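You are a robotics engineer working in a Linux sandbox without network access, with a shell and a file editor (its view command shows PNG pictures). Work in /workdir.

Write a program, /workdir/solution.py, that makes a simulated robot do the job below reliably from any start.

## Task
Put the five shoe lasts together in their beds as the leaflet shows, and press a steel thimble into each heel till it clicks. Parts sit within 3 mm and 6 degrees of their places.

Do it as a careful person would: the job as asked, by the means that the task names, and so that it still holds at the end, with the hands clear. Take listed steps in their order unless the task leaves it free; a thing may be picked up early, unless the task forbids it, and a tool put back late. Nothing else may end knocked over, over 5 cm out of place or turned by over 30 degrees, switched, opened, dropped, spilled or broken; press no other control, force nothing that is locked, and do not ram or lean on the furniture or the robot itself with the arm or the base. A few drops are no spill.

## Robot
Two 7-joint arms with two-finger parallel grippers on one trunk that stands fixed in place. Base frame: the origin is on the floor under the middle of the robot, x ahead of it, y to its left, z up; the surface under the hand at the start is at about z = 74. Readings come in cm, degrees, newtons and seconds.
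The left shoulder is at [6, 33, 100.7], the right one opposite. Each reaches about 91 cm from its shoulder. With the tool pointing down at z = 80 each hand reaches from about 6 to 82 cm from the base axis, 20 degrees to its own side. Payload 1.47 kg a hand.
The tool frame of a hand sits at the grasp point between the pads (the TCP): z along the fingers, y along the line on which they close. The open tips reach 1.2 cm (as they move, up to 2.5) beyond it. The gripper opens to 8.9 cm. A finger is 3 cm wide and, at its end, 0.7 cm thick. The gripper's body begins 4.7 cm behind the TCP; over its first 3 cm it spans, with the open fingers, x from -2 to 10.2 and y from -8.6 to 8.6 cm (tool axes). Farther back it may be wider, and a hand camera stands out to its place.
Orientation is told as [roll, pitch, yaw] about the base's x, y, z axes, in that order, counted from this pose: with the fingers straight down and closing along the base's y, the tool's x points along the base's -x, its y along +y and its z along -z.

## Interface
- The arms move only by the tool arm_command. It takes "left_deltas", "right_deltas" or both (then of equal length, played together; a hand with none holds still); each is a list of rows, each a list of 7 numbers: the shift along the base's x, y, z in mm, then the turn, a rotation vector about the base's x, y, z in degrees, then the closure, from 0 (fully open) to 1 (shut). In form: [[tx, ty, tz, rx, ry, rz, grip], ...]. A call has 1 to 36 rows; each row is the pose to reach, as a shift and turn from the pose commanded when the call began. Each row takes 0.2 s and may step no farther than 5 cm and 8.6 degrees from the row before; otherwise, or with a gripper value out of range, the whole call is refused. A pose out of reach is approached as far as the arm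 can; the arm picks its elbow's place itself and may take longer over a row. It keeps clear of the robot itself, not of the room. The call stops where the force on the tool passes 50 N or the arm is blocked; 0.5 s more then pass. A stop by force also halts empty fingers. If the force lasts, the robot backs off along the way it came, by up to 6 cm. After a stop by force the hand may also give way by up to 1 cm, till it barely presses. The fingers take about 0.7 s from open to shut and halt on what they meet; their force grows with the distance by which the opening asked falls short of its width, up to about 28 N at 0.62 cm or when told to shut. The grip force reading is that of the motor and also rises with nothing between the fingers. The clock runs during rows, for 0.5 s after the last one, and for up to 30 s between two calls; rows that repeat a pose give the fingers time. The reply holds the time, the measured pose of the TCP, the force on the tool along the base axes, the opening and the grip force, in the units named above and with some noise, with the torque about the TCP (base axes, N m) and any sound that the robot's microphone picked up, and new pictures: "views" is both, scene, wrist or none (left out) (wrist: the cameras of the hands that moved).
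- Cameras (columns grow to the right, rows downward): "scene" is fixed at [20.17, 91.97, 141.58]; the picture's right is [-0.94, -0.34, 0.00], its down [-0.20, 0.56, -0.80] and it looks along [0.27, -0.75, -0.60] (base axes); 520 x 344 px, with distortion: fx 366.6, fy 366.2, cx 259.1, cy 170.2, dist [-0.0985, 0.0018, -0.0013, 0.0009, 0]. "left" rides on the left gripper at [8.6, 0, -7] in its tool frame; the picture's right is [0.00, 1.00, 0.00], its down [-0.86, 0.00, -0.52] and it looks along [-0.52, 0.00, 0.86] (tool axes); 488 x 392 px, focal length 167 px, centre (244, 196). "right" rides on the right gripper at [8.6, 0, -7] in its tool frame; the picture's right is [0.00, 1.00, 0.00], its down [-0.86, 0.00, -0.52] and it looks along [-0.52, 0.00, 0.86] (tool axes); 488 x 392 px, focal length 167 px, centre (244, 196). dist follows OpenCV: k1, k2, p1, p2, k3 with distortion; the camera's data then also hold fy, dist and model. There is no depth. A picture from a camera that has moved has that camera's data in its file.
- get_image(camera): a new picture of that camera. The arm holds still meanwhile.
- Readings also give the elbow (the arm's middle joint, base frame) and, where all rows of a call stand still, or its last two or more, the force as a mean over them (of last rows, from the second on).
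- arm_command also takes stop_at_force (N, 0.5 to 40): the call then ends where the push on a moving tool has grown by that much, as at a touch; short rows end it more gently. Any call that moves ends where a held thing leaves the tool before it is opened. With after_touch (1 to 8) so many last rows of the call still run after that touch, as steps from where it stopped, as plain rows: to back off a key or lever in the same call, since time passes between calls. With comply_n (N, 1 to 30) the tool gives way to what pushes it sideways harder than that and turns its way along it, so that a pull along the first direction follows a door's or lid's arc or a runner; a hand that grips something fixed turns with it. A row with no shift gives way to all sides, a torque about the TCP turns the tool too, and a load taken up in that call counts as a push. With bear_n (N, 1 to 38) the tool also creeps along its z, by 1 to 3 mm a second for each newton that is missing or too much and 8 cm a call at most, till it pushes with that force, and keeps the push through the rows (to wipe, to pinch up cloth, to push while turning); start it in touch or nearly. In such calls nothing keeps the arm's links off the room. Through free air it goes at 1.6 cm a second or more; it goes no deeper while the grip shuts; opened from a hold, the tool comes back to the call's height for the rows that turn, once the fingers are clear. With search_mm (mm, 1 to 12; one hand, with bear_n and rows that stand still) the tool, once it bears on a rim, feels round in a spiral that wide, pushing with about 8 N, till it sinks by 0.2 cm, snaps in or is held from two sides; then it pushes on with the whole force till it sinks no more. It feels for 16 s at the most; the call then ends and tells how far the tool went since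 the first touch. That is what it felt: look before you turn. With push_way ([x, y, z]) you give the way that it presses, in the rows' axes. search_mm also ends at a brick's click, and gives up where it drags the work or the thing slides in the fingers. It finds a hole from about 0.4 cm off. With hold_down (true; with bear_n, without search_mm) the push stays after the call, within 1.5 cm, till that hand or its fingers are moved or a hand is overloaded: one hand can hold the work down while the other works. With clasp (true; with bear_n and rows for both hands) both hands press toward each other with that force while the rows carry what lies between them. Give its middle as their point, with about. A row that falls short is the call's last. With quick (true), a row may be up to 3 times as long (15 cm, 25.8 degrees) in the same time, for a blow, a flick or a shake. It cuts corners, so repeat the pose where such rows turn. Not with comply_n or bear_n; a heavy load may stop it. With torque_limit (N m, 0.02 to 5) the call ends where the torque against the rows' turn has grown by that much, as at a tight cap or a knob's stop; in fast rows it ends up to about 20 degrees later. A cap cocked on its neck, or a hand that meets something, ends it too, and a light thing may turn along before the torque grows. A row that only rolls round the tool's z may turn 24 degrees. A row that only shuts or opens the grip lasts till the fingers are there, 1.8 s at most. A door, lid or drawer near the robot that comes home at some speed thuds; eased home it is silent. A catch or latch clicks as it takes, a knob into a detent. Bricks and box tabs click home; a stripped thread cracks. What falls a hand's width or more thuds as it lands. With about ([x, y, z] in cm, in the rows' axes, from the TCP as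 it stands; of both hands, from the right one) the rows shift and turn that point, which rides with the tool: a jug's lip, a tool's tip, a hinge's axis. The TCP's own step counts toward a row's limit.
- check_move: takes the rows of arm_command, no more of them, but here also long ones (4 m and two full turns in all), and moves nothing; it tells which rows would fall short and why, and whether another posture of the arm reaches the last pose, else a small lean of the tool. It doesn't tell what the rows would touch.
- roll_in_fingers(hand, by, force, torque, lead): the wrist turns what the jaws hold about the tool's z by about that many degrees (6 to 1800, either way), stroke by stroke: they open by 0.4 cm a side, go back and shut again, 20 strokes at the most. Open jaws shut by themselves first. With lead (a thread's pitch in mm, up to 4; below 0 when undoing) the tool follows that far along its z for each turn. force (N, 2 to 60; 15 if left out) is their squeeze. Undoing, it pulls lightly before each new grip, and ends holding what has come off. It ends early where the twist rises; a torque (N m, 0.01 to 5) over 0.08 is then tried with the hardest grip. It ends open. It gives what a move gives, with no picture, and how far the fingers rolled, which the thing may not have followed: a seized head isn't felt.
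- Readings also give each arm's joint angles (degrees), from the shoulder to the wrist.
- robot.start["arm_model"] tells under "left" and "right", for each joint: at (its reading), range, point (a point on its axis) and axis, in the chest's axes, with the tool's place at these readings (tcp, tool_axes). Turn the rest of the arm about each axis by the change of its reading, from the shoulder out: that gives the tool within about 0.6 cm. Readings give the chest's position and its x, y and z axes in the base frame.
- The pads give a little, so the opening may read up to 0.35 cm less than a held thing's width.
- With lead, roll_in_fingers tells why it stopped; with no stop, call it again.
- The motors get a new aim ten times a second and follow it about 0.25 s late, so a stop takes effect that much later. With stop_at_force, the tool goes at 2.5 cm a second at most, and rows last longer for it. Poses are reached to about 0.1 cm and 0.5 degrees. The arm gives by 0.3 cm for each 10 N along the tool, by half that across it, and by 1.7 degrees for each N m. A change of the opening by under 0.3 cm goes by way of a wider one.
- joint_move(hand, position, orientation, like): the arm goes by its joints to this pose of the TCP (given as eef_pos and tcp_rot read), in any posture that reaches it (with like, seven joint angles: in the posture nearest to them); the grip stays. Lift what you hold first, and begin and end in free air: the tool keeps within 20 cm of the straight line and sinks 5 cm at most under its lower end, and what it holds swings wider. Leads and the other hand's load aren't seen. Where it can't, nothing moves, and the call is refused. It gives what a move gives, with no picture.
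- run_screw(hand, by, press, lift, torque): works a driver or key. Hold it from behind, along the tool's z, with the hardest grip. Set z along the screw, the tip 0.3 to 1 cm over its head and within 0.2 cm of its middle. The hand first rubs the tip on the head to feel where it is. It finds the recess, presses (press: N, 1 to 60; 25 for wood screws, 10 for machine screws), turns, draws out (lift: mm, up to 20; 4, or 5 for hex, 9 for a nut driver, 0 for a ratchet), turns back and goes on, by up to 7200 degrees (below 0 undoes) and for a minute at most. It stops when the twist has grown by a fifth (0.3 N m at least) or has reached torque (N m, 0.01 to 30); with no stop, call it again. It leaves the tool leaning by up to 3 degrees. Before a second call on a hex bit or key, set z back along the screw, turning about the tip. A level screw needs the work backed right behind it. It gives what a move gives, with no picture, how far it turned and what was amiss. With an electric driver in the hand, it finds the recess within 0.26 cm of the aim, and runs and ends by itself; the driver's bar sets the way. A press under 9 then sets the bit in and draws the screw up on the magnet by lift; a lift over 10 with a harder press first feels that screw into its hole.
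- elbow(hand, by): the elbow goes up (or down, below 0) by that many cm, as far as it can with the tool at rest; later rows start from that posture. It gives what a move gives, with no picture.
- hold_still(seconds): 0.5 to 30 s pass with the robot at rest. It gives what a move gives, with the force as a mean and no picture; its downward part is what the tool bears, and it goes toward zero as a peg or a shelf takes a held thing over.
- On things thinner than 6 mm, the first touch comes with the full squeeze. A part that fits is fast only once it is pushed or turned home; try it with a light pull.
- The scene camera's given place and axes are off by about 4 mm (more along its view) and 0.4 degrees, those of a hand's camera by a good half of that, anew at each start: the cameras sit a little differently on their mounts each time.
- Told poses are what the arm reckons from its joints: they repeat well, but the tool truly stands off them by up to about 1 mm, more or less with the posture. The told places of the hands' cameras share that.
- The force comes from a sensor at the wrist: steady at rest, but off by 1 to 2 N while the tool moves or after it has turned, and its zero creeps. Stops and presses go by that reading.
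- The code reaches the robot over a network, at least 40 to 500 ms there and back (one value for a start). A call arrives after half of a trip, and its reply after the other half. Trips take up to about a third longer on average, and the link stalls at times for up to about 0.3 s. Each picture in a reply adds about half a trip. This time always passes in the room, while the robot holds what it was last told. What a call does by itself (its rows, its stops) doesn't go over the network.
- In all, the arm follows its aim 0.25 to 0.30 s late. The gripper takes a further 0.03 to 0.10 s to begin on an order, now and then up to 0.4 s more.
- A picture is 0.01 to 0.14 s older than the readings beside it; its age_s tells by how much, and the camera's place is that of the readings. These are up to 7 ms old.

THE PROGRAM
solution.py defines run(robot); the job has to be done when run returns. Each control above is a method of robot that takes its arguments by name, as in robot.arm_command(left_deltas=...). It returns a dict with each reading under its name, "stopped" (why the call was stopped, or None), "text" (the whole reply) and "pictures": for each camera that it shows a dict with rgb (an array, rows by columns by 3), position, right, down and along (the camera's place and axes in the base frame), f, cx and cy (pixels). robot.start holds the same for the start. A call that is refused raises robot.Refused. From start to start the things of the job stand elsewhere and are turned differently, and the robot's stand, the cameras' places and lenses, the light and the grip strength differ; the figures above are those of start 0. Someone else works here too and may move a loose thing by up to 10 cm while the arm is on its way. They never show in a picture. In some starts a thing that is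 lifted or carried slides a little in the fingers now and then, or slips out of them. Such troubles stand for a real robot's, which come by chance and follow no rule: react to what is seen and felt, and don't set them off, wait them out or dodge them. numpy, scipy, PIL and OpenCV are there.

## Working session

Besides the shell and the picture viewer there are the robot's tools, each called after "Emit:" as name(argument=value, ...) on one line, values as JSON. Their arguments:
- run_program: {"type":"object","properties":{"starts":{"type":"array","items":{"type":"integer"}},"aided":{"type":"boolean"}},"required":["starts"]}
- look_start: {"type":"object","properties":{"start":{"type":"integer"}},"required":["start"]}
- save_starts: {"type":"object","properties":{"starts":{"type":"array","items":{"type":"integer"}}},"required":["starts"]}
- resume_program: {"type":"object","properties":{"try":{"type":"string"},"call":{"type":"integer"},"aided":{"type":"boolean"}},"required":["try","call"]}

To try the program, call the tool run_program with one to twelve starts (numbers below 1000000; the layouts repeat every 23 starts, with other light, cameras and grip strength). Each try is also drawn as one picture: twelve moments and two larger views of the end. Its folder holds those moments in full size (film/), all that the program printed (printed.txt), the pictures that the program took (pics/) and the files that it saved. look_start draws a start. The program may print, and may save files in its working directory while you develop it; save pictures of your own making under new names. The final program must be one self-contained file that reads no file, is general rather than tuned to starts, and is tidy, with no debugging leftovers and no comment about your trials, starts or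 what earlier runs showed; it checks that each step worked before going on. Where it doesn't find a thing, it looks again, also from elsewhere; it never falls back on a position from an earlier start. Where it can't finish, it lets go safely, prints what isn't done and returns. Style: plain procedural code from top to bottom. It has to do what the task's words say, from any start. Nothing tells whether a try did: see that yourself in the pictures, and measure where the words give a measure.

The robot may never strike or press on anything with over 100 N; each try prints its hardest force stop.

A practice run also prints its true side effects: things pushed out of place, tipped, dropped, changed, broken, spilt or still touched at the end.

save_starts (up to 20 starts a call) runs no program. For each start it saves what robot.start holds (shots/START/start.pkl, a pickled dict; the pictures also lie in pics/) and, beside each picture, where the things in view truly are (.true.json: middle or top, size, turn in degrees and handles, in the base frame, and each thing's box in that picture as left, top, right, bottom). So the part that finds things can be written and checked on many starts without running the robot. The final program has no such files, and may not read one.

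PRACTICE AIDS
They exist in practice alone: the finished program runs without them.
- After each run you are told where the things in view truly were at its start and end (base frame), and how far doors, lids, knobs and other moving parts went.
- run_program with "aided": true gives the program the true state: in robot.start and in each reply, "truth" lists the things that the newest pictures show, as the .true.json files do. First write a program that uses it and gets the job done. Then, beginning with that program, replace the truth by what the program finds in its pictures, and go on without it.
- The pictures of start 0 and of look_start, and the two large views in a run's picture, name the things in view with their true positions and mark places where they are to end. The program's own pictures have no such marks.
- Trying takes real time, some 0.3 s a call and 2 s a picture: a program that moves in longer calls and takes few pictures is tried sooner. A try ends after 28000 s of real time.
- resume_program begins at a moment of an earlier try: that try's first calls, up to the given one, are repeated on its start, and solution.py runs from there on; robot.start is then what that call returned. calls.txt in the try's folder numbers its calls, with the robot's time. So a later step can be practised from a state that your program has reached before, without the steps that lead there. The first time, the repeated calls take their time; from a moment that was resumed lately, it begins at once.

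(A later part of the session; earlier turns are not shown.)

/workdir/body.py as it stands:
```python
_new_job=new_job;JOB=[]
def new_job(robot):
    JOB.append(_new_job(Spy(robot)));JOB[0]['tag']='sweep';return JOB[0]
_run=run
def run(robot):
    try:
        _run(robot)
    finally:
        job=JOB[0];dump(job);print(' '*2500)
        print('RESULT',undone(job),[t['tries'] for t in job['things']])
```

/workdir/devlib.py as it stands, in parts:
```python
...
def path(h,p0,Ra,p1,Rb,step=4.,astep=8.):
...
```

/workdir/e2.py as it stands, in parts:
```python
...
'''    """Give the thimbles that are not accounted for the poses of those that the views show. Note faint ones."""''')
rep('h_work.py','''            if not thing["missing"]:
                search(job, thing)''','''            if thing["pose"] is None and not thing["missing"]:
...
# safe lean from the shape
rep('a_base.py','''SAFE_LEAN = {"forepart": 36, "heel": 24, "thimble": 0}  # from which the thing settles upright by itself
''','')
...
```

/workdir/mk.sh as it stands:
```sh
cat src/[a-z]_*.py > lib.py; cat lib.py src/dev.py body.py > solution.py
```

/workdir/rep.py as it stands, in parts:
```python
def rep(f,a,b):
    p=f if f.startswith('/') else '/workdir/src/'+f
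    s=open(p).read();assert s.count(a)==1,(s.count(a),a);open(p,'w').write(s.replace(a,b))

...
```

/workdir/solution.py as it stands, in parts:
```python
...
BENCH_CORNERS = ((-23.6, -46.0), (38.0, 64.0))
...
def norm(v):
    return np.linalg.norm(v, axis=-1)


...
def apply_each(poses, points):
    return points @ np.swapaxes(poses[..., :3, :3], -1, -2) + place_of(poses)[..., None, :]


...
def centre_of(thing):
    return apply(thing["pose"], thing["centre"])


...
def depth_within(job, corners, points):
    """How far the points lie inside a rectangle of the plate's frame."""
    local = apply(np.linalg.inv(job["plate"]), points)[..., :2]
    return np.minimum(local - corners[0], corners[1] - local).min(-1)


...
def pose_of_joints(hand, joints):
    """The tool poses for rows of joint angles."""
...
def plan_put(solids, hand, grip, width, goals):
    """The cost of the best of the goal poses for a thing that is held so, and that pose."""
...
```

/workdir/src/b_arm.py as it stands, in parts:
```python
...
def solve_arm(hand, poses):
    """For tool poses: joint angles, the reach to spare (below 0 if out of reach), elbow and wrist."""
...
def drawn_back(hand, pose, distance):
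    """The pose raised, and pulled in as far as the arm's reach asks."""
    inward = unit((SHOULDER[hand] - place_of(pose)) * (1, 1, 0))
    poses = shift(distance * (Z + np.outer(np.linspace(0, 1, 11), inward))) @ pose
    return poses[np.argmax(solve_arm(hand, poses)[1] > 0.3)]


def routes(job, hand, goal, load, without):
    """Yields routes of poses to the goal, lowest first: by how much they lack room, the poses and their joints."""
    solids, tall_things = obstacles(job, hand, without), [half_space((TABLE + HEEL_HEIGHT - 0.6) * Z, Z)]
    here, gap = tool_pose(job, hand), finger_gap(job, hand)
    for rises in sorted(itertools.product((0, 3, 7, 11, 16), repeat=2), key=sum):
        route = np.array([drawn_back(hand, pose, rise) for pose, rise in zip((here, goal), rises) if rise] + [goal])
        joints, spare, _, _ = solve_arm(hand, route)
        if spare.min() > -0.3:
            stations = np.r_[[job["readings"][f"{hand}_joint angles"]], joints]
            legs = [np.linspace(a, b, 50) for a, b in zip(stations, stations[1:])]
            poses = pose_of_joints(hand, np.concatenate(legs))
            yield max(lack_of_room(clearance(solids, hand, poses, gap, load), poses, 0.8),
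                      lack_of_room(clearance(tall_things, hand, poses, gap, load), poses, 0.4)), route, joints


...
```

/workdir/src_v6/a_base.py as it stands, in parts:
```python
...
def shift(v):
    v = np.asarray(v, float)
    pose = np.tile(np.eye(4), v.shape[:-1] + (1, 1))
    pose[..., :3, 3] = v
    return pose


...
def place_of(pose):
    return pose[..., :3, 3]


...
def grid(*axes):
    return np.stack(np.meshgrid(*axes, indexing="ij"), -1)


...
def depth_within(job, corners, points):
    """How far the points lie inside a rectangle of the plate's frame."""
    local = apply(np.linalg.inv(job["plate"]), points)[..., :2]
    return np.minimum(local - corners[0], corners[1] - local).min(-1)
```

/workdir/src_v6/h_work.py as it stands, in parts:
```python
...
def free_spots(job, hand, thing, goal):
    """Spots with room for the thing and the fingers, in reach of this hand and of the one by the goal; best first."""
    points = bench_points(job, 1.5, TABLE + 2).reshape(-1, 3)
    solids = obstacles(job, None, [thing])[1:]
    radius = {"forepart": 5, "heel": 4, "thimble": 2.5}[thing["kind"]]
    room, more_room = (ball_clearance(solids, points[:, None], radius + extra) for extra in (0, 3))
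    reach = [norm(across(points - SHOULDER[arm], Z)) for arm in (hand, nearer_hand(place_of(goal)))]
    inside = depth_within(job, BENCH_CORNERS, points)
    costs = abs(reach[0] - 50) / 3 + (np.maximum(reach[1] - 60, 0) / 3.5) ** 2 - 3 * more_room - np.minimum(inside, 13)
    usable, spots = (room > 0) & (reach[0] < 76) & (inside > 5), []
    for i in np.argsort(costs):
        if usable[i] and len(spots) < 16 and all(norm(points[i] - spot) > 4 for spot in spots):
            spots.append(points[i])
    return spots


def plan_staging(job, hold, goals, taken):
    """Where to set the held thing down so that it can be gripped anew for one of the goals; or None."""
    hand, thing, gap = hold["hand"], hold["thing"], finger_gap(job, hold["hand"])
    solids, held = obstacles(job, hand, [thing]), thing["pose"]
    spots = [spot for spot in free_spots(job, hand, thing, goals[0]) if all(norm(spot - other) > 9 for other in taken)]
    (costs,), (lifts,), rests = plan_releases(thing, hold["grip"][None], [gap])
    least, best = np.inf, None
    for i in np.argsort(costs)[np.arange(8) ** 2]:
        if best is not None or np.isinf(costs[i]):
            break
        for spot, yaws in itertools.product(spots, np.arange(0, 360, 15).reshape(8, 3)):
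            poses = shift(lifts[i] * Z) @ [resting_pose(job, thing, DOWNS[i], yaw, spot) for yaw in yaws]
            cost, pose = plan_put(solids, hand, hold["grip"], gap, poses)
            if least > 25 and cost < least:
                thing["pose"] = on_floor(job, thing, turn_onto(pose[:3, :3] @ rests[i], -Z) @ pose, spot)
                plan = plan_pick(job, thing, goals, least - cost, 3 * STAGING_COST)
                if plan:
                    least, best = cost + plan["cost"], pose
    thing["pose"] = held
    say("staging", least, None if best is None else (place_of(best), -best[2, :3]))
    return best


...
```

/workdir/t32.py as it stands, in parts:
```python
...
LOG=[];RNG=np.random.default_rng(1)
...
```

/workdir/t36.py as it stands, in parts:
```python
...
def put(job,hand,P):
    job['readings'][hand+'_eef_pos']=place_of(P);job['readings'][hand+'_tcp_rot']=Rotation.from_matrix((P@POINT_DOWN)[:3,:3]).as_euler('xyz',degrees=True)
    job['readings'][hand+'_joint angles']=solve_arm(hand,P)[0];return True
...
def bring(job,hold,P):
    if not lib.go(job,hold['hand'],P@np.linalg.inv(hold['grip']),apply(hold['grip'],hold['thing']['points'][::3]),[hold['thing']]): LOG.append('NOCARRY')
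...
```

View /workdir/v/slip123b.png

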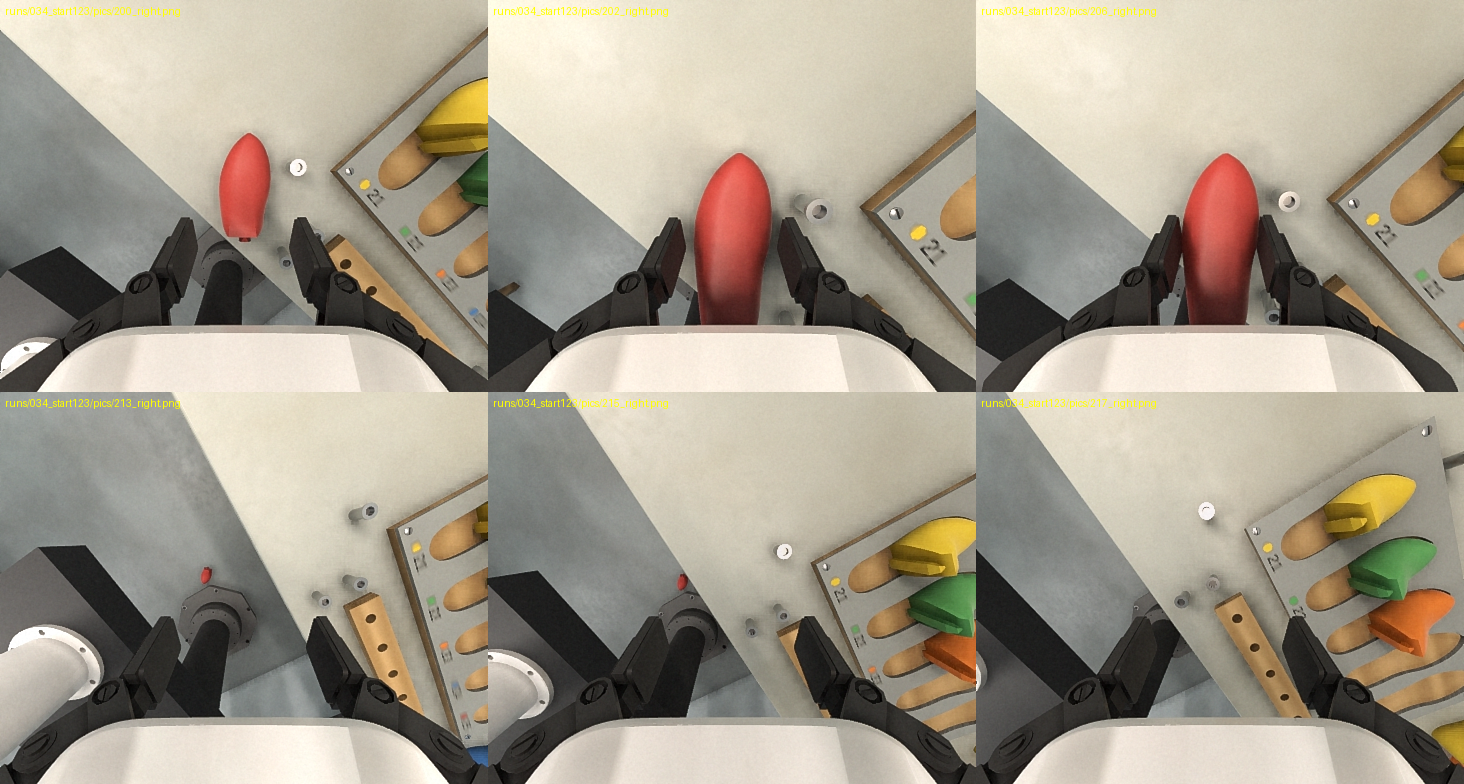

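```bash
cd /workdir && cp solution.py final_034.py && cat off.py | head -40; cat t36.py; cat src/f_plan.py
```

```text
"""offline helpers"""
import pickle,numpy as np,cv2,os,time
os.system('sh mk.sh')
from lib import *
from mont import mont
np.set_printoptions(precision=2,suppress=True,linewidth=200)
class Fake:
    def __init__(s,st): s.start=st
def load_run(d,only=None):
    s=int(d.split('start')[-1])%23
    job=new_job(Fake(pickle.load(open(f'shots/{s}/start.pkl','rb'))))
    job.update(pickle.load(open(f'runs/{d}/job.pkl','rb')))
    views=[]
    for n,S in enumerate(pickle.load(open(f'runs/{d}/shots.pkl','rb'))):
        job['readings'][S['hand']+'_finger_gap']=S['gap']
        if only is not None and n>26 and n not in only: views.append(dict(tag=S['tag'],truth=S['truth'],n=n,call=S['call'],name=S.get('name'),pose=S.get('pose')));continue
        if S['picture']['rgb'].ndim<3: S['picture']['rgb']=cv2.imdecode(S['picture']['rgb'],1)
        v=make_view(job,S['hand'],S['picture']);v.update(tag=S['tag'],truth=S['truth'],n=n,call=S['call'],name=S.get('name'),pose=S.get('pose'));views.append(v)
    return job,views
def truths(views):
    T={}
    for v in views:
        for t in v['truth'] or []: T[t['name'],tuple(np.round(t['centre']))]=t
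    return list(T.values())
def u8(im): return np.clip(im,0,255).astype(np.uint8)
RUNS=['007_start%d'%s for s in (0,3,5,16,21,11)]
def true_pose(thing,t):
    P=turn((t['yaw']+90)*Z);pts=thing['points'];c=(pts.min(0)+pts.max(0))/2
    p=np.array(t['centre'])-apply(P,c);p[2]=t['foot_top_z'][0]
    return shift(p)@P
def draw(v,things,scale=3,im=None):
    im=cv2.resize(u8(v['image']) if im is None else im,None,fx=scale,fy=scale,interpolation=cv2.INTER_CUBIC)
    for th,pose in things:
        for p in contour(v,th,pose)[1]:
            if abs(p).max()<2000: cv2.circle(im,tuple(np.round((p+.5)*scale-.5).astype(int)),0 if scale<3 else 1,(255,0,255),-1)
    return im
import lib;lib.say=lib.report=lambda *a:None
def state_at(d,n):
    """job as it was (roughly) at shot n, from the reported poses"""
    job,V=load_run(d,range(n-12,n+12))
"""closed loop planning with routes"""
import t32
from t32 import *
def put(job,hand,P):
    job['readings'][hand+'_eef_pos']=place_of(P);job['readings'][hand+'_tcp_rot']=Rotation.from_matrix((P@POINT_DOWN)[:3,:3]).as_euler('xyz',degrees=True)
    job['readings'][hand+'_joint angles']=solve_arm(hand,P)[0];return True
lib.swing=lambda job,hand,goal,like:put(job,hand,goal);lib.move_to=lambda job,hand,goal,**k:put(job,hand,goal)
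def say(*a):
    if a[0]=='ROUTE' and a[1]>.6: LOG.append('ROUTE%.1f%s%s'%(a[1],a[2].round(),a[3].round()))
lib.say=say
def pick2(job,th,p):
    h=p['hand'];job['readings'][h+'_finger_gap']=p['opening']
    if not lib.go(job,h,p['pose']@shift(-HOVER*Z)): LOG.append('NOGO')
    put(job,h,shift(LIFT*Z)@p['pose']);return pick(job,th,p)
def bring(job,hold,P):
    if not lib.go(job,hold['hand'],P@np.linalg.inv(hold['grip']),apply(hold['grip'],hold['thing']['points'][::3]),[hold['thing']]): LOG.append('NOCARRY')
def seat2(job,hold,goal):
    bring(job,hold,shift((3.5 if hold['thing']['kind']=='thimble' else HOVER)*Z)@goal);return seat(job,hold,goal)
_ps=lib.plan_staging
def ps(job,hold,goals,taken):
    s=_ps(job,hold,goals,taken)
    if s is not None: bring(job,hold,shift(HOVER*Z)@s)
    return s
lib.plan_staging=ps;lib.pick_up=pick2;lib.seat_part=lib.seat_thimble=seat2
for seed in eval(sys.argv[1]):
    job=setup(seed);LOG.clear();t=time.time()
    for h in HANDS: lib.park(job,h)
    lib.assemble(job)
    print(seed,seed%23,place_of(job['plate'])[:2],'FAIL' if loose_things(job) else 'ok',round(time.time()-t),' '.join(LOG)[:500],flush=True)
# ---------------------------------------------------------------- planning grips

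STAGING_COST = 35  # of setting a thing down on the way and gripping it anew
RELEASE = 1.0  # how much the fingers open to let go
PITCHES = (0, -10, 10, -20, 20, -30, 30, -38, 38, -45, 45, -52, 52, -60, 60)
SKEWS = (0, -12, 12, -24, 24, -34, 34)
ROLLS = (0, -12, 12, -24, 24)
SLIDES = (0, -1, 1, -1.4, 1.4)  # of the pads along their width, for a thimble that lies against something
# Directions of a thing's own frame that may point down as it is let go, and which of them are neighbours.
DOWNS = np.concatenate([circle(np.sin(lean), -np.cos(lean), 30 if np.sin(lean) > 0.1 else 1)
                        for lean in np.linspace(0, np.pi, 19)])
NEIGHBOURS = DOWNS @ DOWNS.T > 0.97


def grip_poses(point, closing, pitch, width, under):
    """Tool poses, leaning about their closing lines, whose pads cover the point and reach so far below it."""
    down = unit(across(-Z, closing))
    level = np.cross(closing, down)
    poses = shift(0 * closing)
    poses[:, :3, :3] = np.stack([level, closing, down], -1)
    slope, lower = np.tan(np.radians(np.maximum(abs(pitch), 0.01))), np.where(pitch > 0, -1, 1)
    covered = np.minimum(under / slope, 3 * np.hypot(1, slope) - under * slope)
    corner = point + under * down + lower * level * (covered - under * slope) / 2
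    corner -= down * np.maximum((width / 2 + 0.7) * abs(closing[:, 2:]) - 0.1 * width, 0) / -down[:, 2:]
    return shift(corner) @ poses @ turn(pitch * Y) @ shift(-1.5 * lower * X - tip_reach(width) * Z)


def grip_options(thing):
    """Costs, widths, whether the pads meet the thing squarely, and tool poses of the ways to grip it."""
    options, pose, is_thimble = [], thing["pose"], thing["kind"] == "thimble"
    if is_thimble:
        pose = pose @ turn(angle_about(X, -pose[2, :3] * (1, 1, 0), Z) * Z)  # with its y level
    is_round = is_thimble and abs(pose[2, 2]) > 0.9
    stretch = np.ones(3) if is_thimble else 1 + np.r_[BED_GROWTH, 0] * (thing["size"] - 2)
    for point, line, width, under, cost in GRIPS[thing["kind"]]:
        point, width, line = apply(pose, point * stretch), width * norm(line * stretch), pose[:3, :3] @ line
        rolls = ROLLS[:1] if is_round else ROLLS[:3] if width < 3 else ROLLS
        slides = SLIDES if is_thimble else SLIDES[:1]
        choices = grid((1, -1), range(0, 180, 15) if is_round else SKEWS, rolls, PITCHES, slides)
        sign, skew, roll, pitch, slide = choices.reshape(-1, 5).T[..., None]
        closing = sign * apply_each(turn(skew * Z) @ turn(roll * unit(np.cross(line, Z))), line[None])[:, 0]
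        usable = (abs(closing[:, 2]) < 0.66) & (pitch * slide == 0)[:, 0]
        amiss = (abs(skew) * (not is_round) + 2.4 * abs(roll) + 15 * slide ** 2)[usable, 0]
        if usable.any():
            poses = grip_poses(point, closing[usable], pitch[usable], width, under) @ shift(slide[usable] * X)
            options.append((float(cost) + amiss, width + 0 * amiss, amiss == 0, poses))
    return [np.concatenate(column) for column in zip(*options)]


def posture_cost(solids, hand, paths):
    """The cost of each row of tool poses: it grows with their lean and near the end of the reach."""
    joints, spare, elbow, wrist = solve_arm(hand, paths)
    spare = spare.min(-1)
    usable = (spare > 0) & (np.ptp(joints[..., 6], axis=-1) < 60) & (arm_clearance(solids, elbow, wrist).min(-1) > 0.5)
    cost = (angle_between(paths[..., 0, :3, 2], -Z) / 12) ** 2 + 7 * np.maximum(2 - spare, 0) ** 2
    return np.where(usable, cost + np.maximum(abs(joints[..., 6]).max(-1) - 140, 0) / 2, np.inf)


def crowding_cost(solids, path, gap):
    """Grows as the hand comes near things. It may come near bench and plate, but not touch them."""
    if hand_clearance(solids[:2], path, gap).min() < 0.05:
        return np.inf
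    room = hand_clearance(solids[2:], path, gap).min()
    return 6 / (min(room, 1.3) + 0.2) - 4 if room > 0.03 else np.inf


def way_in(poses, distances):
    """Tool poses backed off along the fingers."""
    return poses[..., None, :, :] @ shift(np.outer(distances, -Z))


def way_up(poses, distances):
    return shift(np.outer(distances, Z)) @ poses[..., None, :, :]


def plan_put(solids, hand, grip, width, goals):
    """The cost of the best of the goal poses for a thing that is held so, and that pose."""
    paths = way_up(goals @ np.linalg.inv(grip), (0, 1, 2.5, 4.5, 6.5))
    costs = posture_cost(solids, hand, paths[:, ::4])
    least, best = np.inf, None
    for i in np.argsort(costs):
        if costs[i] < least:
            cost = costs[i] + crowding_cost(solids, paths[i], min(width + RELEASE, OPEN))
            if cost < least:
                least, best = cost, goals[i]
    return least, best


def plan_releases(thing, grips, widths):
    """For each grip and each of DOWNS, the cost of letting the thing go so and how far over the bench it is then.

    Also gives the directions that point down once it has settled. It costs least if it settles upright."""
    heights = ((thing["points"] - thing["centre"]) @ DOWNS.T).max(0)
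    settled = np.where(NEIGHBOURS, heights, np.inf).argmin(1)
    for _ in range(5):
        settled = settled[settled]
    rests = DOWNS[settled]
    work_left = (NEIGHBOURS * np.where(settled == 0, 0, 85 + 75 * rests[:, 2])).max(1)
    lifts = []
    for grip, width in zip(grips, widths):
        balls = np.concatenate([hand_balls(width), hand_balls(min(width + RELEASE, OPEN))])
        depths = (apply(np.linalg.inv(grip), balls[:, :3]) - thing["centre"]) @ DOWNS.T + balls[:, 3:]
        lifts.append(np.maximum(depths.max(0) + 0.1 - heights, 0))
    lifts, leans = np.array(lifts), angle_between(grips[:, None, 2, :3], DOWNS)
    may_topple = (settled == 0) & (thing["kind"] == "thimble")
    unrest = np.where(may_topple, 3, 0.7) * (angle_between(DOWNS, rests) + 25 * lifts)
    return np.where((lifts < 0.7) & (leans < 64), work_left + unrest + (leans / 12) ** 2, np.inf), lifts, rests


def plan_pick(job, thing, goals, limit=np.inf, staging_cost=STAGING_COST):
    """The cheapest grip, counting what it costs to bring the thing to one of the goals or to right it; or None."""
    costs, widths, square, poses = grip_options(thing)
    if tipped(thing):
        costs += plan_releases(thing, np.linalg.inv(poses) @ thing["pose"], widths)[0].min(1)
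        square[:] = False
    else:
        costs[~square] += staging_cost
    costs, widths, square, poses = (column[costs < limit] for column in (costs, widths, square, poses))
    if not len(costs):
        return None
    paths = way_in(poses, (0, 1, 2, 3.5, 5, 7))
    ends = np.concatenate([paths[:, ::5], way_up(poses, [3])], 1)
    solids = {hand: obstacles(job, hand, [thing]) for hand in HANDS}
    costs = np.array([costs + posture_cost(solids[hand], hand, ends) for hand in HANDS])
    for hand, failed in thing["failed"]:
        costs[HANDS.index(hand)] += 25 * (abs(poses - failed) < (0.4, 0.4, 0.4, 4)).all((1, 2))
    own = [solid(thing["pose"], piece) for piece in thing["pieces"]]
    best = None
    for side, i in zip(*np.unravel_index(np.argsort(costs, None), costs.shape)):
        if costs[side, i] >= limit:
            break
        hand = HANDS[side]
        cost, opening = min((costs[side, i] + crowding_cost(solids[hand] + own, paths[i], opening), opening)
                            for opening in np.minimum(widths[i] + np.array([1.2, 2, 3.2]), OPEN))
        if cost < limit and any(np.isinf(crowding_cost(solids[hand], poses[i][None], gap))
                                for gap in np.arange(widths[i], opening, 1.0)):
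            continue
        onward, style = np.inf, (hand, round(widths[i], 1), round(angle_between(poses[i, :3, 2], -Z)))
        if cost < limit and square[i]:
            onward, _ = plan_put(solids[hand], hand, np.linalg.inv(poses[i]) @ thing["pose"], widths[i], goals)
            onward += 25 * thing["futile"].count(style)
            cost += min(onward, staging_cost)
        if cost < limit:
            limit = cost
            best = {"cost": cost, "hand": hand, "pose": poses[i], "opening": opening, "width": widths[i],
                    "square": square[i], "direct": onward < staging_cost, "style": style}
    return best
```

```bash
cd /workdir && cat t32.py | head -50; grep -n "drawn_back\|routes(" src/*.py; sed -n '/^def travel/,/^def roomier/p' src/b_arm.py; nproc
```

```text
"""closed-loop planning with perfect execution; args: seed-lo seed-hi [layout]"""
from t6 import *
LOG=[];RNG=np.random.default_rng(1)
def pick(job,th,p):
    job['readings'][p['hand']+'_finger_gap']=p['width']+RNG.normal(0,.1)*(th['kind']!='thimble')
    if p['cost']>30 or not p['direct']: LOG.append('%s %s c%.0f'%(th['name'][0]+th['name'].split()[-1][0],p['hand'][0],p['cost']))
    return dict(hand=p['hand'],thing=th,grip=np.linalg.inv(p['pose'])@about(place_of(p['pose']),turn(RNG.normal(0,1,3)*(th['kind']!='thimble')))@shift(RNG.normal(0,.08,3))@th['pose'],origin=p['pose'])
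def seat(job,hold,goal):
    th=hold['thing'];th['pose']=goal
    if th['kind']=='thimble': h=open_heel(job);h['plugged']=h['clicked']=True
    th['seated']=True;return True
def down(job,hold,goals,taken=()):
    th=hold['thing'];s=lib.plan_staging(job,hold,goals,taken)
    if s is None: LOG.append('NOSTAGE');th['failed'].append((hold['hand'],hold['origin']));return
    R=plan_releases(th,hold['grip'][None],[3])[2][(DOWNS@-s[2,:3]).argmax()]
    th['pose']=on_floor(job,th,turn_onto(s[:3,:3]@R,-Z)@s,apply(s,th['centre']));LOG.append('>(%.0f,%.0f)%s;'%(*centre_of(th)[:2],' ROOM' if len(taken) else ''))
def find(job,th): th['pose']=th['last_pose'];LOG.append('NOPLAN '+th['name'])
lib.pick_up=pick;lib.seat_part=lib.seat_thimble=seat;lib.set_down=down;lib.search=find
def setup(seed):
    s=seed%23;job=true_job(s);job['things']=[t for t in job['things'] if t['pose'] is not None or t['kind']!='thimble'];rng=np.random.default_rng(seed)
    def free(th,P):
        c=apply(P,th['centre']);pts=apply(P,th['points'][::5])
        return ball_clearance(obstacles(job,None,[th])[1:],pts,0.5)>0 and depth_within(job,BENCH_CORNERS,pts).min()>2 and min(norm(across(c-SHOULDER[h],Z)) for h in HANDS)<82
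    for th in job['things']:
        while th['pose'] is None:
            P=resting_pose(job,th,(0,0,-1),rng.uniform(0,360),np.array([rng.uniform(42,85),rng.uniform(20,50)*(1 if th['kind']=='forepart' else -1),76]))
            if free(th,P): th['pose']=P
    if seed>=23:
        for i in rng.permutation(len(job['things']))[:5]:
            th=job['things'][i]
            for _ in range(30):
                a=rng.uniform(0,6.3);P=shift(rng.uniform(3,10)*np.array([np.cos(a),np.sin(a),0]))@about(centre_of(th),turn(rng.uniform(-40,40)*Z))@th['pose']
                if free(th,P): th['pose']=P;break
    return job
if __name__=='__main__':
  for seed in eval(sys.argv[1]):
    try: job=setup(seed)
    except KeyError: continue
    LOG.clear();t=time.time();lib.assemble(job)
    print(seed,seed%23,place_of(job['plate'])[:2],'FAIL' if loose_things(job) else 'ok',round(time.time()-t),' '.join(LOG)[:330],flush=True)
src/b_arm.py:179:def drawn_back(hand, pose, distance):
src/b_arm.py:186:def routes(job, hand, goal, load, without):
src/b_arm.py:191:        route = np.array([drawn_back(hand, pose, rise) for pose, rise in zip((here, goal), rises) if rise] + [goal])
src/b_arm.py:212:        for lack, route, joints in routes(job, hand, goal, load, without):
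src/b_arm.py:230:        return drawn_back(hand, here, 3)
def travel(job, hand, goal, load=None, without=()):
    """Go to a pose in free air by the joints, on the lowest clear route. Tells whether it got there."""
    gap = finger_gap(job, hand)
    for _ in range(3):
        least, stations = 1.0, []
        for lack, route, joints in routes(job, hand, goal, load, without):
            if lack < least:
                least, stations = lack, list(zip(route, joints))
            if lack <= 0:
                break
        if least > 0: say("ROUTE", least, place_of(tool_pose(job, hand)), place_of(goal))
        if stations and all(swing(job, hand, *station) and finger_gap(job, hand) > gap - 1 for station in stations):
            return True
        if finger_gap(job, hand) < gap - 1:
            break
        move_to(job, hand, roomier_pose(job, hand), stop_at_force=10)
    return False


def roomier_pose(job, hand):
2
```

```bash
cd /workdir && python3 - <<'E'
s=open('t36.py').read()
s=s.replace('lib.swing=lambda job,hand,goal,like:put(job,hand,goal);','''HELD=[None];RISK=[]
def sw(job,hand,goal,like):
    h=HELD[0]
    if h:
        P=pose_of_joints(hand,np.linspace(job['readings'][hand+'_joint angles'],like,20))
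        c=apply_each(P@h['grip'],h['thing']['centre'][None])[:,0];d=depth_within(job,BENCH_CORNERS,c)
        T=1+0.04*norm(c[0]-c[-1])
        RISK[-1].append((np.minimum(.5*np.exp(-d/(1.5+.35*(c[:,2]-76))),1).mean()*T,T,d.min(),c[:,2].max()))
    return put(job,hand,goal)
lib.swing=sw;''')
s=s.replace("def bring(job,hold,P):\n","def bring(job,hold,P):\n    HELD[0]=hold;RISK.append([]);d0=depth_within(job,BENCH_CORNERS,centre_of(hold['thing']))\n")
s=s.replace("LOG.append('NOCARRY')\n","""LOG.append('NOCARRY')
    HELD[0]=None;R=np.array(RISK[-1]).reshape(-1,4);RISK[-1]=R[:,0].sum()/max(R[:,1].sum(),1e-9)
    if RISK[-1]>.08: LOG.append('[%s r%.2f d%.0f>%.0f z%.0f]'%(hold['thing']['name'][0]+hold['thing']['kind'][0],RISK[-1],d0,R[:,2].min(),R[:,3].max()))
""")
s=s.replace("LOG.clear();","LOG.clear();RISK.clear();").replace("round(time.time()-t),","round(time.time()-t),'n%d risk %.2f'%(len(RISK),sum(RISK)),")
open('t37.py','w').write(s)
E
sh mk.sh; (python3 t37.py "range(0,12)" > o1.txt 2>&1 & sleep 2; python3 t37.py "range(12,23)" > o2.txt 2>&1; wait); cat o1.txt o2.txt | cut -c1-260; cp final_034.py solution.py
```

```text
0 0 [57.6  3. ] ok 6 n16 risk 0.23 tt r c34 >(55,-25);
1 1 [62.6 -7. ] ok 9 n17 risk 0.31 yf l c61 >(63,36); rf r c32 bf l c36 >(56,22); [tt r0.10 d3>3 z86]
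2 2 [62.6 -2. ] ok 8 n16 risk 0.21 yh r c41 >(52,27);
3 3 [67.6  8. ] ok 11 n17 risk 0.37 rf l c39 >(62,-17); yh r c108 >(50,-12);
4 4 [57.6  3. ] ok 6 n15 risk 0.23 
5 5 [67.6  8. ] ok 70 n21 risk 0.46 rf l c35 >(50,30); >(56,-29); oh r c48 >(50,28); gh r c78 >(50,28); tt r c121 >(66,-20); tt r c36 >(57,-24);
6 6 [62.6 -7. ] ok 5 n16 risk 0.37 rf l c35 [rf r0.08 d11>6 z86] >(45,25); bf l c35 >(45,25);
7 7 [57.6  8. ] ok 5 n17 risk 0.25 >(55,43); yh r c38 >(42,34); [tt r0.08 d4>4 z86]
8 8 [62.6  8. ] ok 6 n17 risk 0.29 yf l c35 >(56,49); rf l c34 yh r c35 >(45,-10);
9 9 [57.6  3. ] ok 4 n15 risk 0.16 
10 10 [57.6  3. ] ok 4 n15 risk 0.19 
11 11 [62.6  8. ] ok 6 n17 risk 0.12 yf l c50 >(64,52); oh l c47 >(56,40);
12 12 [62.6  3. ] ok 7 n16 risk 0.24 rf l c35 >(45,35);
13 13 [57.6 -2. ] ok 7 n16 risk 0.27 bf l c36 >(40,24);
14 14 [57.6 -7. ] ok 8 n16 risk 0.21 yh r c42 >(48,24);
15 15 [62.6  8. ] ok 8 n16 risk 0.19 bf l c36 >(56,40);
16 16 [57.6  3. ] ok 8 n16 risk 0.25 tt r c102 >(55,-25);
17 17 [62.6 -2. ] ok 7 n15 risk 0.18 
18 18 [62.6 -2. ] ok 7 n16 risk 0.37 rf l c36 >(45,24);
19 19 [47.6 -7. ] ok 7 n15 risk 0.23 ROUTE0.6[ 70. -25.  80.][45.  0. 86.]
20 20 [62.6  3. ] ok 7 n17 risk 0.40 rf l c35 [rf r0.10 d6>6 z86] >(45,24); gh r c46 >(46,30);
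21 21 [67.6  8. ] ok 11 n19 risk 0.35 of l c121 >(62,38); yf l c60 >(56,52); rf l c35 >(50,-18); bh r c47 >(50,-17);
22 22 [57.6 -2. ] ok 7 n17 risk 0.25 rf l c35 >(42,27); bf l c53 >(42,27);
```

```bash
cd /workdir && cp -r src src_v7 && cat > /tmp/p.py <<'E'
from rep import *
rep('a_base.py','''    return np.minimum(local - corners[0], corners[1] - local).min(-1)
''','''    return np.minimum(local - corners[0], corners[1] - local).min(-1)


def edge_cost(job, points):
    """Grows toward the bench's edges, over which a thing that is dropped may tumble."""
    return np.maximum(16 - depth_within(job, BENCH_CORNERS, points), 0) ** 2 / 2.5
''')
rep('b_arm.py','''def routes(job, hand, goal, load, without):''','''def off_the_edge(job, hand, pose):
    """The pose shifted away from the bench's edges, as far as the arm's reach allows."""
    shifts = grid(range(-8, 9, 2), range(-8, 9, 2), [0]).reshape(-1, 3)
    poses = shift(shifts) @ pose
    costs = norm(shifts) + edge_cost(job, place_of(poses))
    return poses[np.argmin(np.where((solve_arm(hand, poses)[1] > 0.3) | (norm(shifts) == 0), costs, np.inf))]


def routes(job, hand, goal, load, without):''')
rep('b_arm.py','''    for rises in sorted(itertools.product((0, 3, 7, 11, 16), repeat=2), key=sum):
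        route = np.array([drawn_back(hand, pose, rise) for pose, rise in zip((here, goal), rises) if rise] + [goal])
''','''    all_rises = sorted(itertools.product((0, 3, 7, 11, 16), repeat=2), key=sum)
    for rises, wary in itertools.product(all_rises, [False] if load is None else [True, False]):
        route = [drawn_back(hand, pose, rise) for pose, rise in zip((here, goal), rises) if rise]
        route = np.array([off_the_edge(job, hand, pose) if wary else pose for pose in route] + [goal])
''')
rep('h_work.py','''    inside = depth_within(job, BENCH_CORNERS, points)
    costs = abs(reach[0] - 50) / 3 + (np.maximum(reach[1] - 60, 0) / 3.5) ** 2 - 3 * more_room - np.minimum(inside, 13)
    usable, spots = (room > 0) & (reach[0] < 76) & (inside > 5), []
''','''    costs = abs(reach[0] - 50) / 3 + (np.maximum(reach[1] - 60, 0) / 3.5) ** 2 - 3 * more_room + edge_cost(job, points)
    usable, spots = (room > 0) & (reach[0] < 76) & (depth_within(job, BENCH_CORNERS, points) > 5), []
''')
rep('h_work.py','''            cost, pose = plan_put(solids, hand, hold["grip"], gap, poses)
''','''            cost, pose = plan_put(solids, hand, hold["grip"], gap, poses)
            cost += edge_cost(job, spot)
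''')
E
python3 -c "import sys;sys.path.insert(0,'.');exec(open('/tmp/p.py').read())"; sh mk.sh; (python3 t37.py "range(0,12)" > o1.txt 2>&1 & sleep 2; python3 t37.py "range(12,23)" > o2.txt 2>&1; wait); cat o1.txt o2.txt | cut -c1-200; cp final_034.py solution.py
```

```text
0 0 [57.6  3. ] ok 10 n16 risk 0.22 tt r c34 >(55,-25);
1 1 [62.6 -7. ] ok 11 n17 risk 0.30 yf l c61 >(63,36); rf r c32 bf l c36 >(56,22); [tt r0.10 d3>3 z86]
2 2 [62.6 -2. ] ok 9 n16 risk 0.15 yh r c41 >(52,27);
3 3 [67.6  8. ] ok 14 n17 risk 0.27 rf l c39 >(62,-17); yh r c108 >(59,-17);
4 4 [57.6  3. ] ok 8 n15 risk 0.22 
5 5 [67.6  8. ] ok 73 n20 risk 0.21 rf l c35 >(54,31); oh r c48 >(57,-23); gh r c78 >(78,-16); tt r c121 >(65,-17); tt r c36 >(59,-23);
6 6 [62.6 -7. ] ok 11 n17 risk 0.20 rf l c35 >(51,25); bf l c35 >(52,30); >(57,-40);
7 7 [57.6  8. ] ok 6 n17 risk 0.21 >(55,43); yh r c38 >(52,-18); [tt r0.08 d4>4 z86]
8 8 [62.6  8. ] ok 9 n17 risk 0.19 yf l c35 >(56,49); rf l c34 yh r c35 >(63,-16);
9 9 [57.6  3. ] ok 4 n15 risk 0.15 
10 10 [57.6  3. ] ok 4 n15 risk 0.19 
11 11 [62.6  8. ] ok 7 n17 risk 0.12 yf l c50 >(64,52); oh l c47 >(56,40);
12 12 [62.6  3. ] ok 10 n16 risk 0.14 rf l c35 >(52,29);
13 13 [57.6 -2. ] ok 9 n16 risk 0.21 bf l c36 >(49,28);
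14 14 [57.6 -7. ] ok 10 n16 risk 0.21 yh r c42 >(50,24);
15 15 [62.6  8. ] ok 8 n16 risk 0.17 bf l c36 >(56,40);
16 16 [57.6  3. ] ok 10 n16 risk 0.25 tt r c102 >(55,-25);
17 17 [62.6 -2. ] ok 8 n15 risk 0.17 
18 18 [62.6 -2. ] ok 10 n17 risk 0.21 rf l c36 >(54,26); >(54,-27);
19 19 [47.6 -7. ] ok 10 n15 risk 0.22 
20 20 [62.6  3. ] ok 9 n17 risk 0.23 rf l c35 >(52,32); gh r c46 >(51,28);
21 21 [67.6  8. ] ok 12 n19 risk 0.23 of l c121 >(62,38); yf l c60 >(57,54); rf l c35 >(62,36); bh r c47 >(57,-22);
22 22 [57.6 -2. ] ok 8 n17 risk 0.16 rf l c35 >(49,28); bf l c53 >(49,28);
```

```bash
cd /workdir && sed -i 's|RISK\[-1\]=R\[:,0\].sum()/max(R\[:,1\].sum(),1e-9)|RISK[-1]=R[:,0].sum()/3|; s|np.minimum(.5\*np.exp(-d/(1.5+.35\*(c\[:,2\]-76))),1)|(1/(1+np.exp(d/(1.2+.2*(c[:,2]-76)))))|' t37.py && cat > tv.sh <<'E'
sh mk.sh; (python3 t37.py "[0,1,2,3,4,6,7,8,9,10,11]" > o1.txt 2>&1 & sleep 2; python3 t37.py "range(12,23)" > o2.txt 2>&1; wait); cat o1.txt o2.txt | grep -o "risk [0-9.]*" | awk '{s+=$2;printf "%s ",$2}END{print "mean",s/NR}'; grep -h "FAIL\|NO\|Error" o1.txt o2.txt
E
sh tv.sh; cp src/b_arm.py /tmp/b_cur.py; cp src_v7/b_arm.py src/b_arm.py; sh tv.sh; cp /tmp/b_cur.py src/b_arm.py; cat > /tmp/p.py <<'E'
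from rep import *
rep('b_arm.py','''    all_rises = sorted(itertools.product((0, 3, 7, 11, 16), repeat=2), key=sum)
    for rises, wary in itertools.product(all_rises, [False] if load is None else [True, False]):
        route = [drawn_back(hand, pose, rise) for pose, rise in zip((here, goal), rises) if rise]
        route = np.array([off_the_edge(job, hand, pose) if wary else pose for pose in route] + [goal])
''','''    choices = [(rises, False) for rises in sorted(itertools.product((0, 3, 7, 11, 16), repeat=2), key=sum)]
    if load is not None and edge_cost(job, place_of(here)) > 10:
        choices = [(rises, True) for rises in itertools.product((3, 7), (0, 3, 7))] + choices
    for rises, inward_first in choices:
        route = np.array([drawn_back(hand, pose, rise) for pose, rise in zip((here, goal), rises) if rise] + [goal])
        if inward_first:
            route[0] = off_the_edge(job, hand, route[0])
''')
E
python3 -c "import sys;sys.path.insert(0,'.');exec(open('/tmp/p.py').read())"; sh tv.sh;  cp final_034.py solution.py
```

```text
0.14 0.21 0.08 0.18 0.19 0.08 0.12 0.11 0.06 0.11 0.05 0.06 0.14 0.13 0.12 0.14 0.09 0.16 0.15 0.13 0.14 0.05 mean 0.12
0.15 0.22 0.18 0.19 0.19 0.15 0.13 0.11 0.07 0.11 0.05 0.08 0.14 0.13 0.14 0.14 0.10 0.18 0.15 0.14 0.16 0.06 mean 0.135
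0.14 0.15 0.09 0.14 0.15 0.09 0.07 0.09 0.07 0.11 0.05 0.05 0.10 0.07 0.08 0.13 0.07 0.17 0.10 0.12 0.09 0.06 mean 0.0995455
```

```bash
cd /workdir && sh mk.sh; (timeout 560 python3 t37.py "range(23,58)" > o1.txt 2>&1 & sleep 2; timeout 560 python3 t37.py "range(58,93)" > o2.txt 2>&1; wait); cp final_034.py solution.py; cat o1.txt o2.txt | wc -l; grep -h "FAIL\|NO\|Error\|ROUTE" o1.txt o2.txt | cut -c1-300; cat o1.txt o2.txt | grep -o "ok [0-9]* n[0-9]*" | tr '\n' ' '
```

```text
70
ok 8 n16 ok 11 n18 ok 8 n16 ok 13 n18 ok 7 n15 ok 68 n19 ok 8 n16 ok 9 n17 ok 11 n17 ok 6 n15 ok 6 n15 ok 10 n19 ok 7 n16 ok 7 n17 ok 8 n17 ok 7 n16 ok 9 n17 ok 8 n16 ok 8 n16 ok 9 n15 ok 9 n17 ok 13 n19 ok 9 n17 ok 9 n16 ok 9 n16 ok 8 n16 ok 10 n17 ok 6 n15 ok 77 n20 ok 6 n16 ok 5 n16 ok 7 n17 ok 5 n15 ok 5 n15 ok 6 n17 ok 8 n16 ok 7 n16 ok 9 n17 ok 6 n15 ok 9 n17 ok 7 n15 ok 8 n16 ok 6 n15 ok 8 n17 ok 9 n19 ok 7 n17 ok 8 n17 ok 9 n18 ok 7 n17 ok 12 n17 ok 6 n15 ok 78 n20 ok 9 n16 ok 10 n17 ok 13 n17 ok 7 n15 ok 7 n15 ok 9 n17 ok 8 n16 ok 8 n16 ok 8 n16 ok 8 n16 ok 12 n17 ok 7 n15 ok 8 n16 ok 8 n15 ok 7 n16 ok 12 n20 ok 7 n16 ok 7 n16 
```

```bash
cd /workdir && python3 final.py && cp final_solution.py solution.py && cp solution.py final_035.py && cp -r src src_v8 && diff final_034.py solution.py
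```

```text
unused ['run'] dups set()
once ['snap', 'cy', 'ij', 'dark', 'whole', 'rgb', 'thud', 'down', 'fine', 'natural', 'heard', 'cx', 'click', 'name', 'f', 'clock', 'along', 'position', 'stopped']
2107 lines
304a305,309
> def edge_cost(job, points):
>     """Grows toward the bench's edges, over which a thing that is dropped may tumble."""
>     return np.maximum(16 - depth_within(job, BENCH_CORNERS, points), 0) ** 2 / 2.5
> 
> 
489a495,502
> def off_the_edge(job, hand, pose):
>     """The pose shifted away from the bench's edges, as far as the arm's reach allows."""
>     shifts = grid(range(-8, 9, 2), range(-8, 9, 2), [0]).reshape(-1, 3)
>     poses = shift(shifts) @ pose
>     costs = norm(shifts) + edge_cost(job, place_of(poses))
>     return poses[np.argmin(np.where((solve_arm(hand, poses)[1] > 0.3) | (norm(shifts) == 0), costs, np.inf))]
> 
> 
494c507,510
<     for rises in sorted(itertools.product((0, 3, 7, 11, 16), repeat=2), key=sum):
---
>     choices = [(rises, False) for rises in sorted(itertools.product((0, 3, 7, 11, 16), repeat=2), key=sum)]
>     if load is not None and edge_cost(job, place_of(here)) > 10:
>         choices = [(rises, True) for rises in itertools.product((3, 7), (0, 3, 7))] + choices
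>     for rises, inward_first in choices:
495a512,513
>         if inward_first:
>             route[0] = off_the_edge(job, hand, route[0])
1866,1868c1884,1885
<     inside = depth_within(job, BENCH_CORNERS, points)
<     costs = abs(reach[0] - 50) / 3 + (np.maximum(reach[1] - 60, 0) / 3.5) ** 2 - 3 * more_room - np.minimum(inside, 13)
<     usable, spots = (room > 0) & (reach[0] < 76) & (inside > 5), []
---
>     costs = abs(reach[0] - 50) / 3 + (np.maximum(reach[1] - 60, 0) / 3.5) ** 2 - 3 * more_room + edge_cost(job, points)
>     usable, spots = (room > 0) & (reach[0] < 76) & (depth_within(job, BENCH_CORNERS, points) > 5), []
1887a1905
>             cost += edge_cost(job, spot)
```

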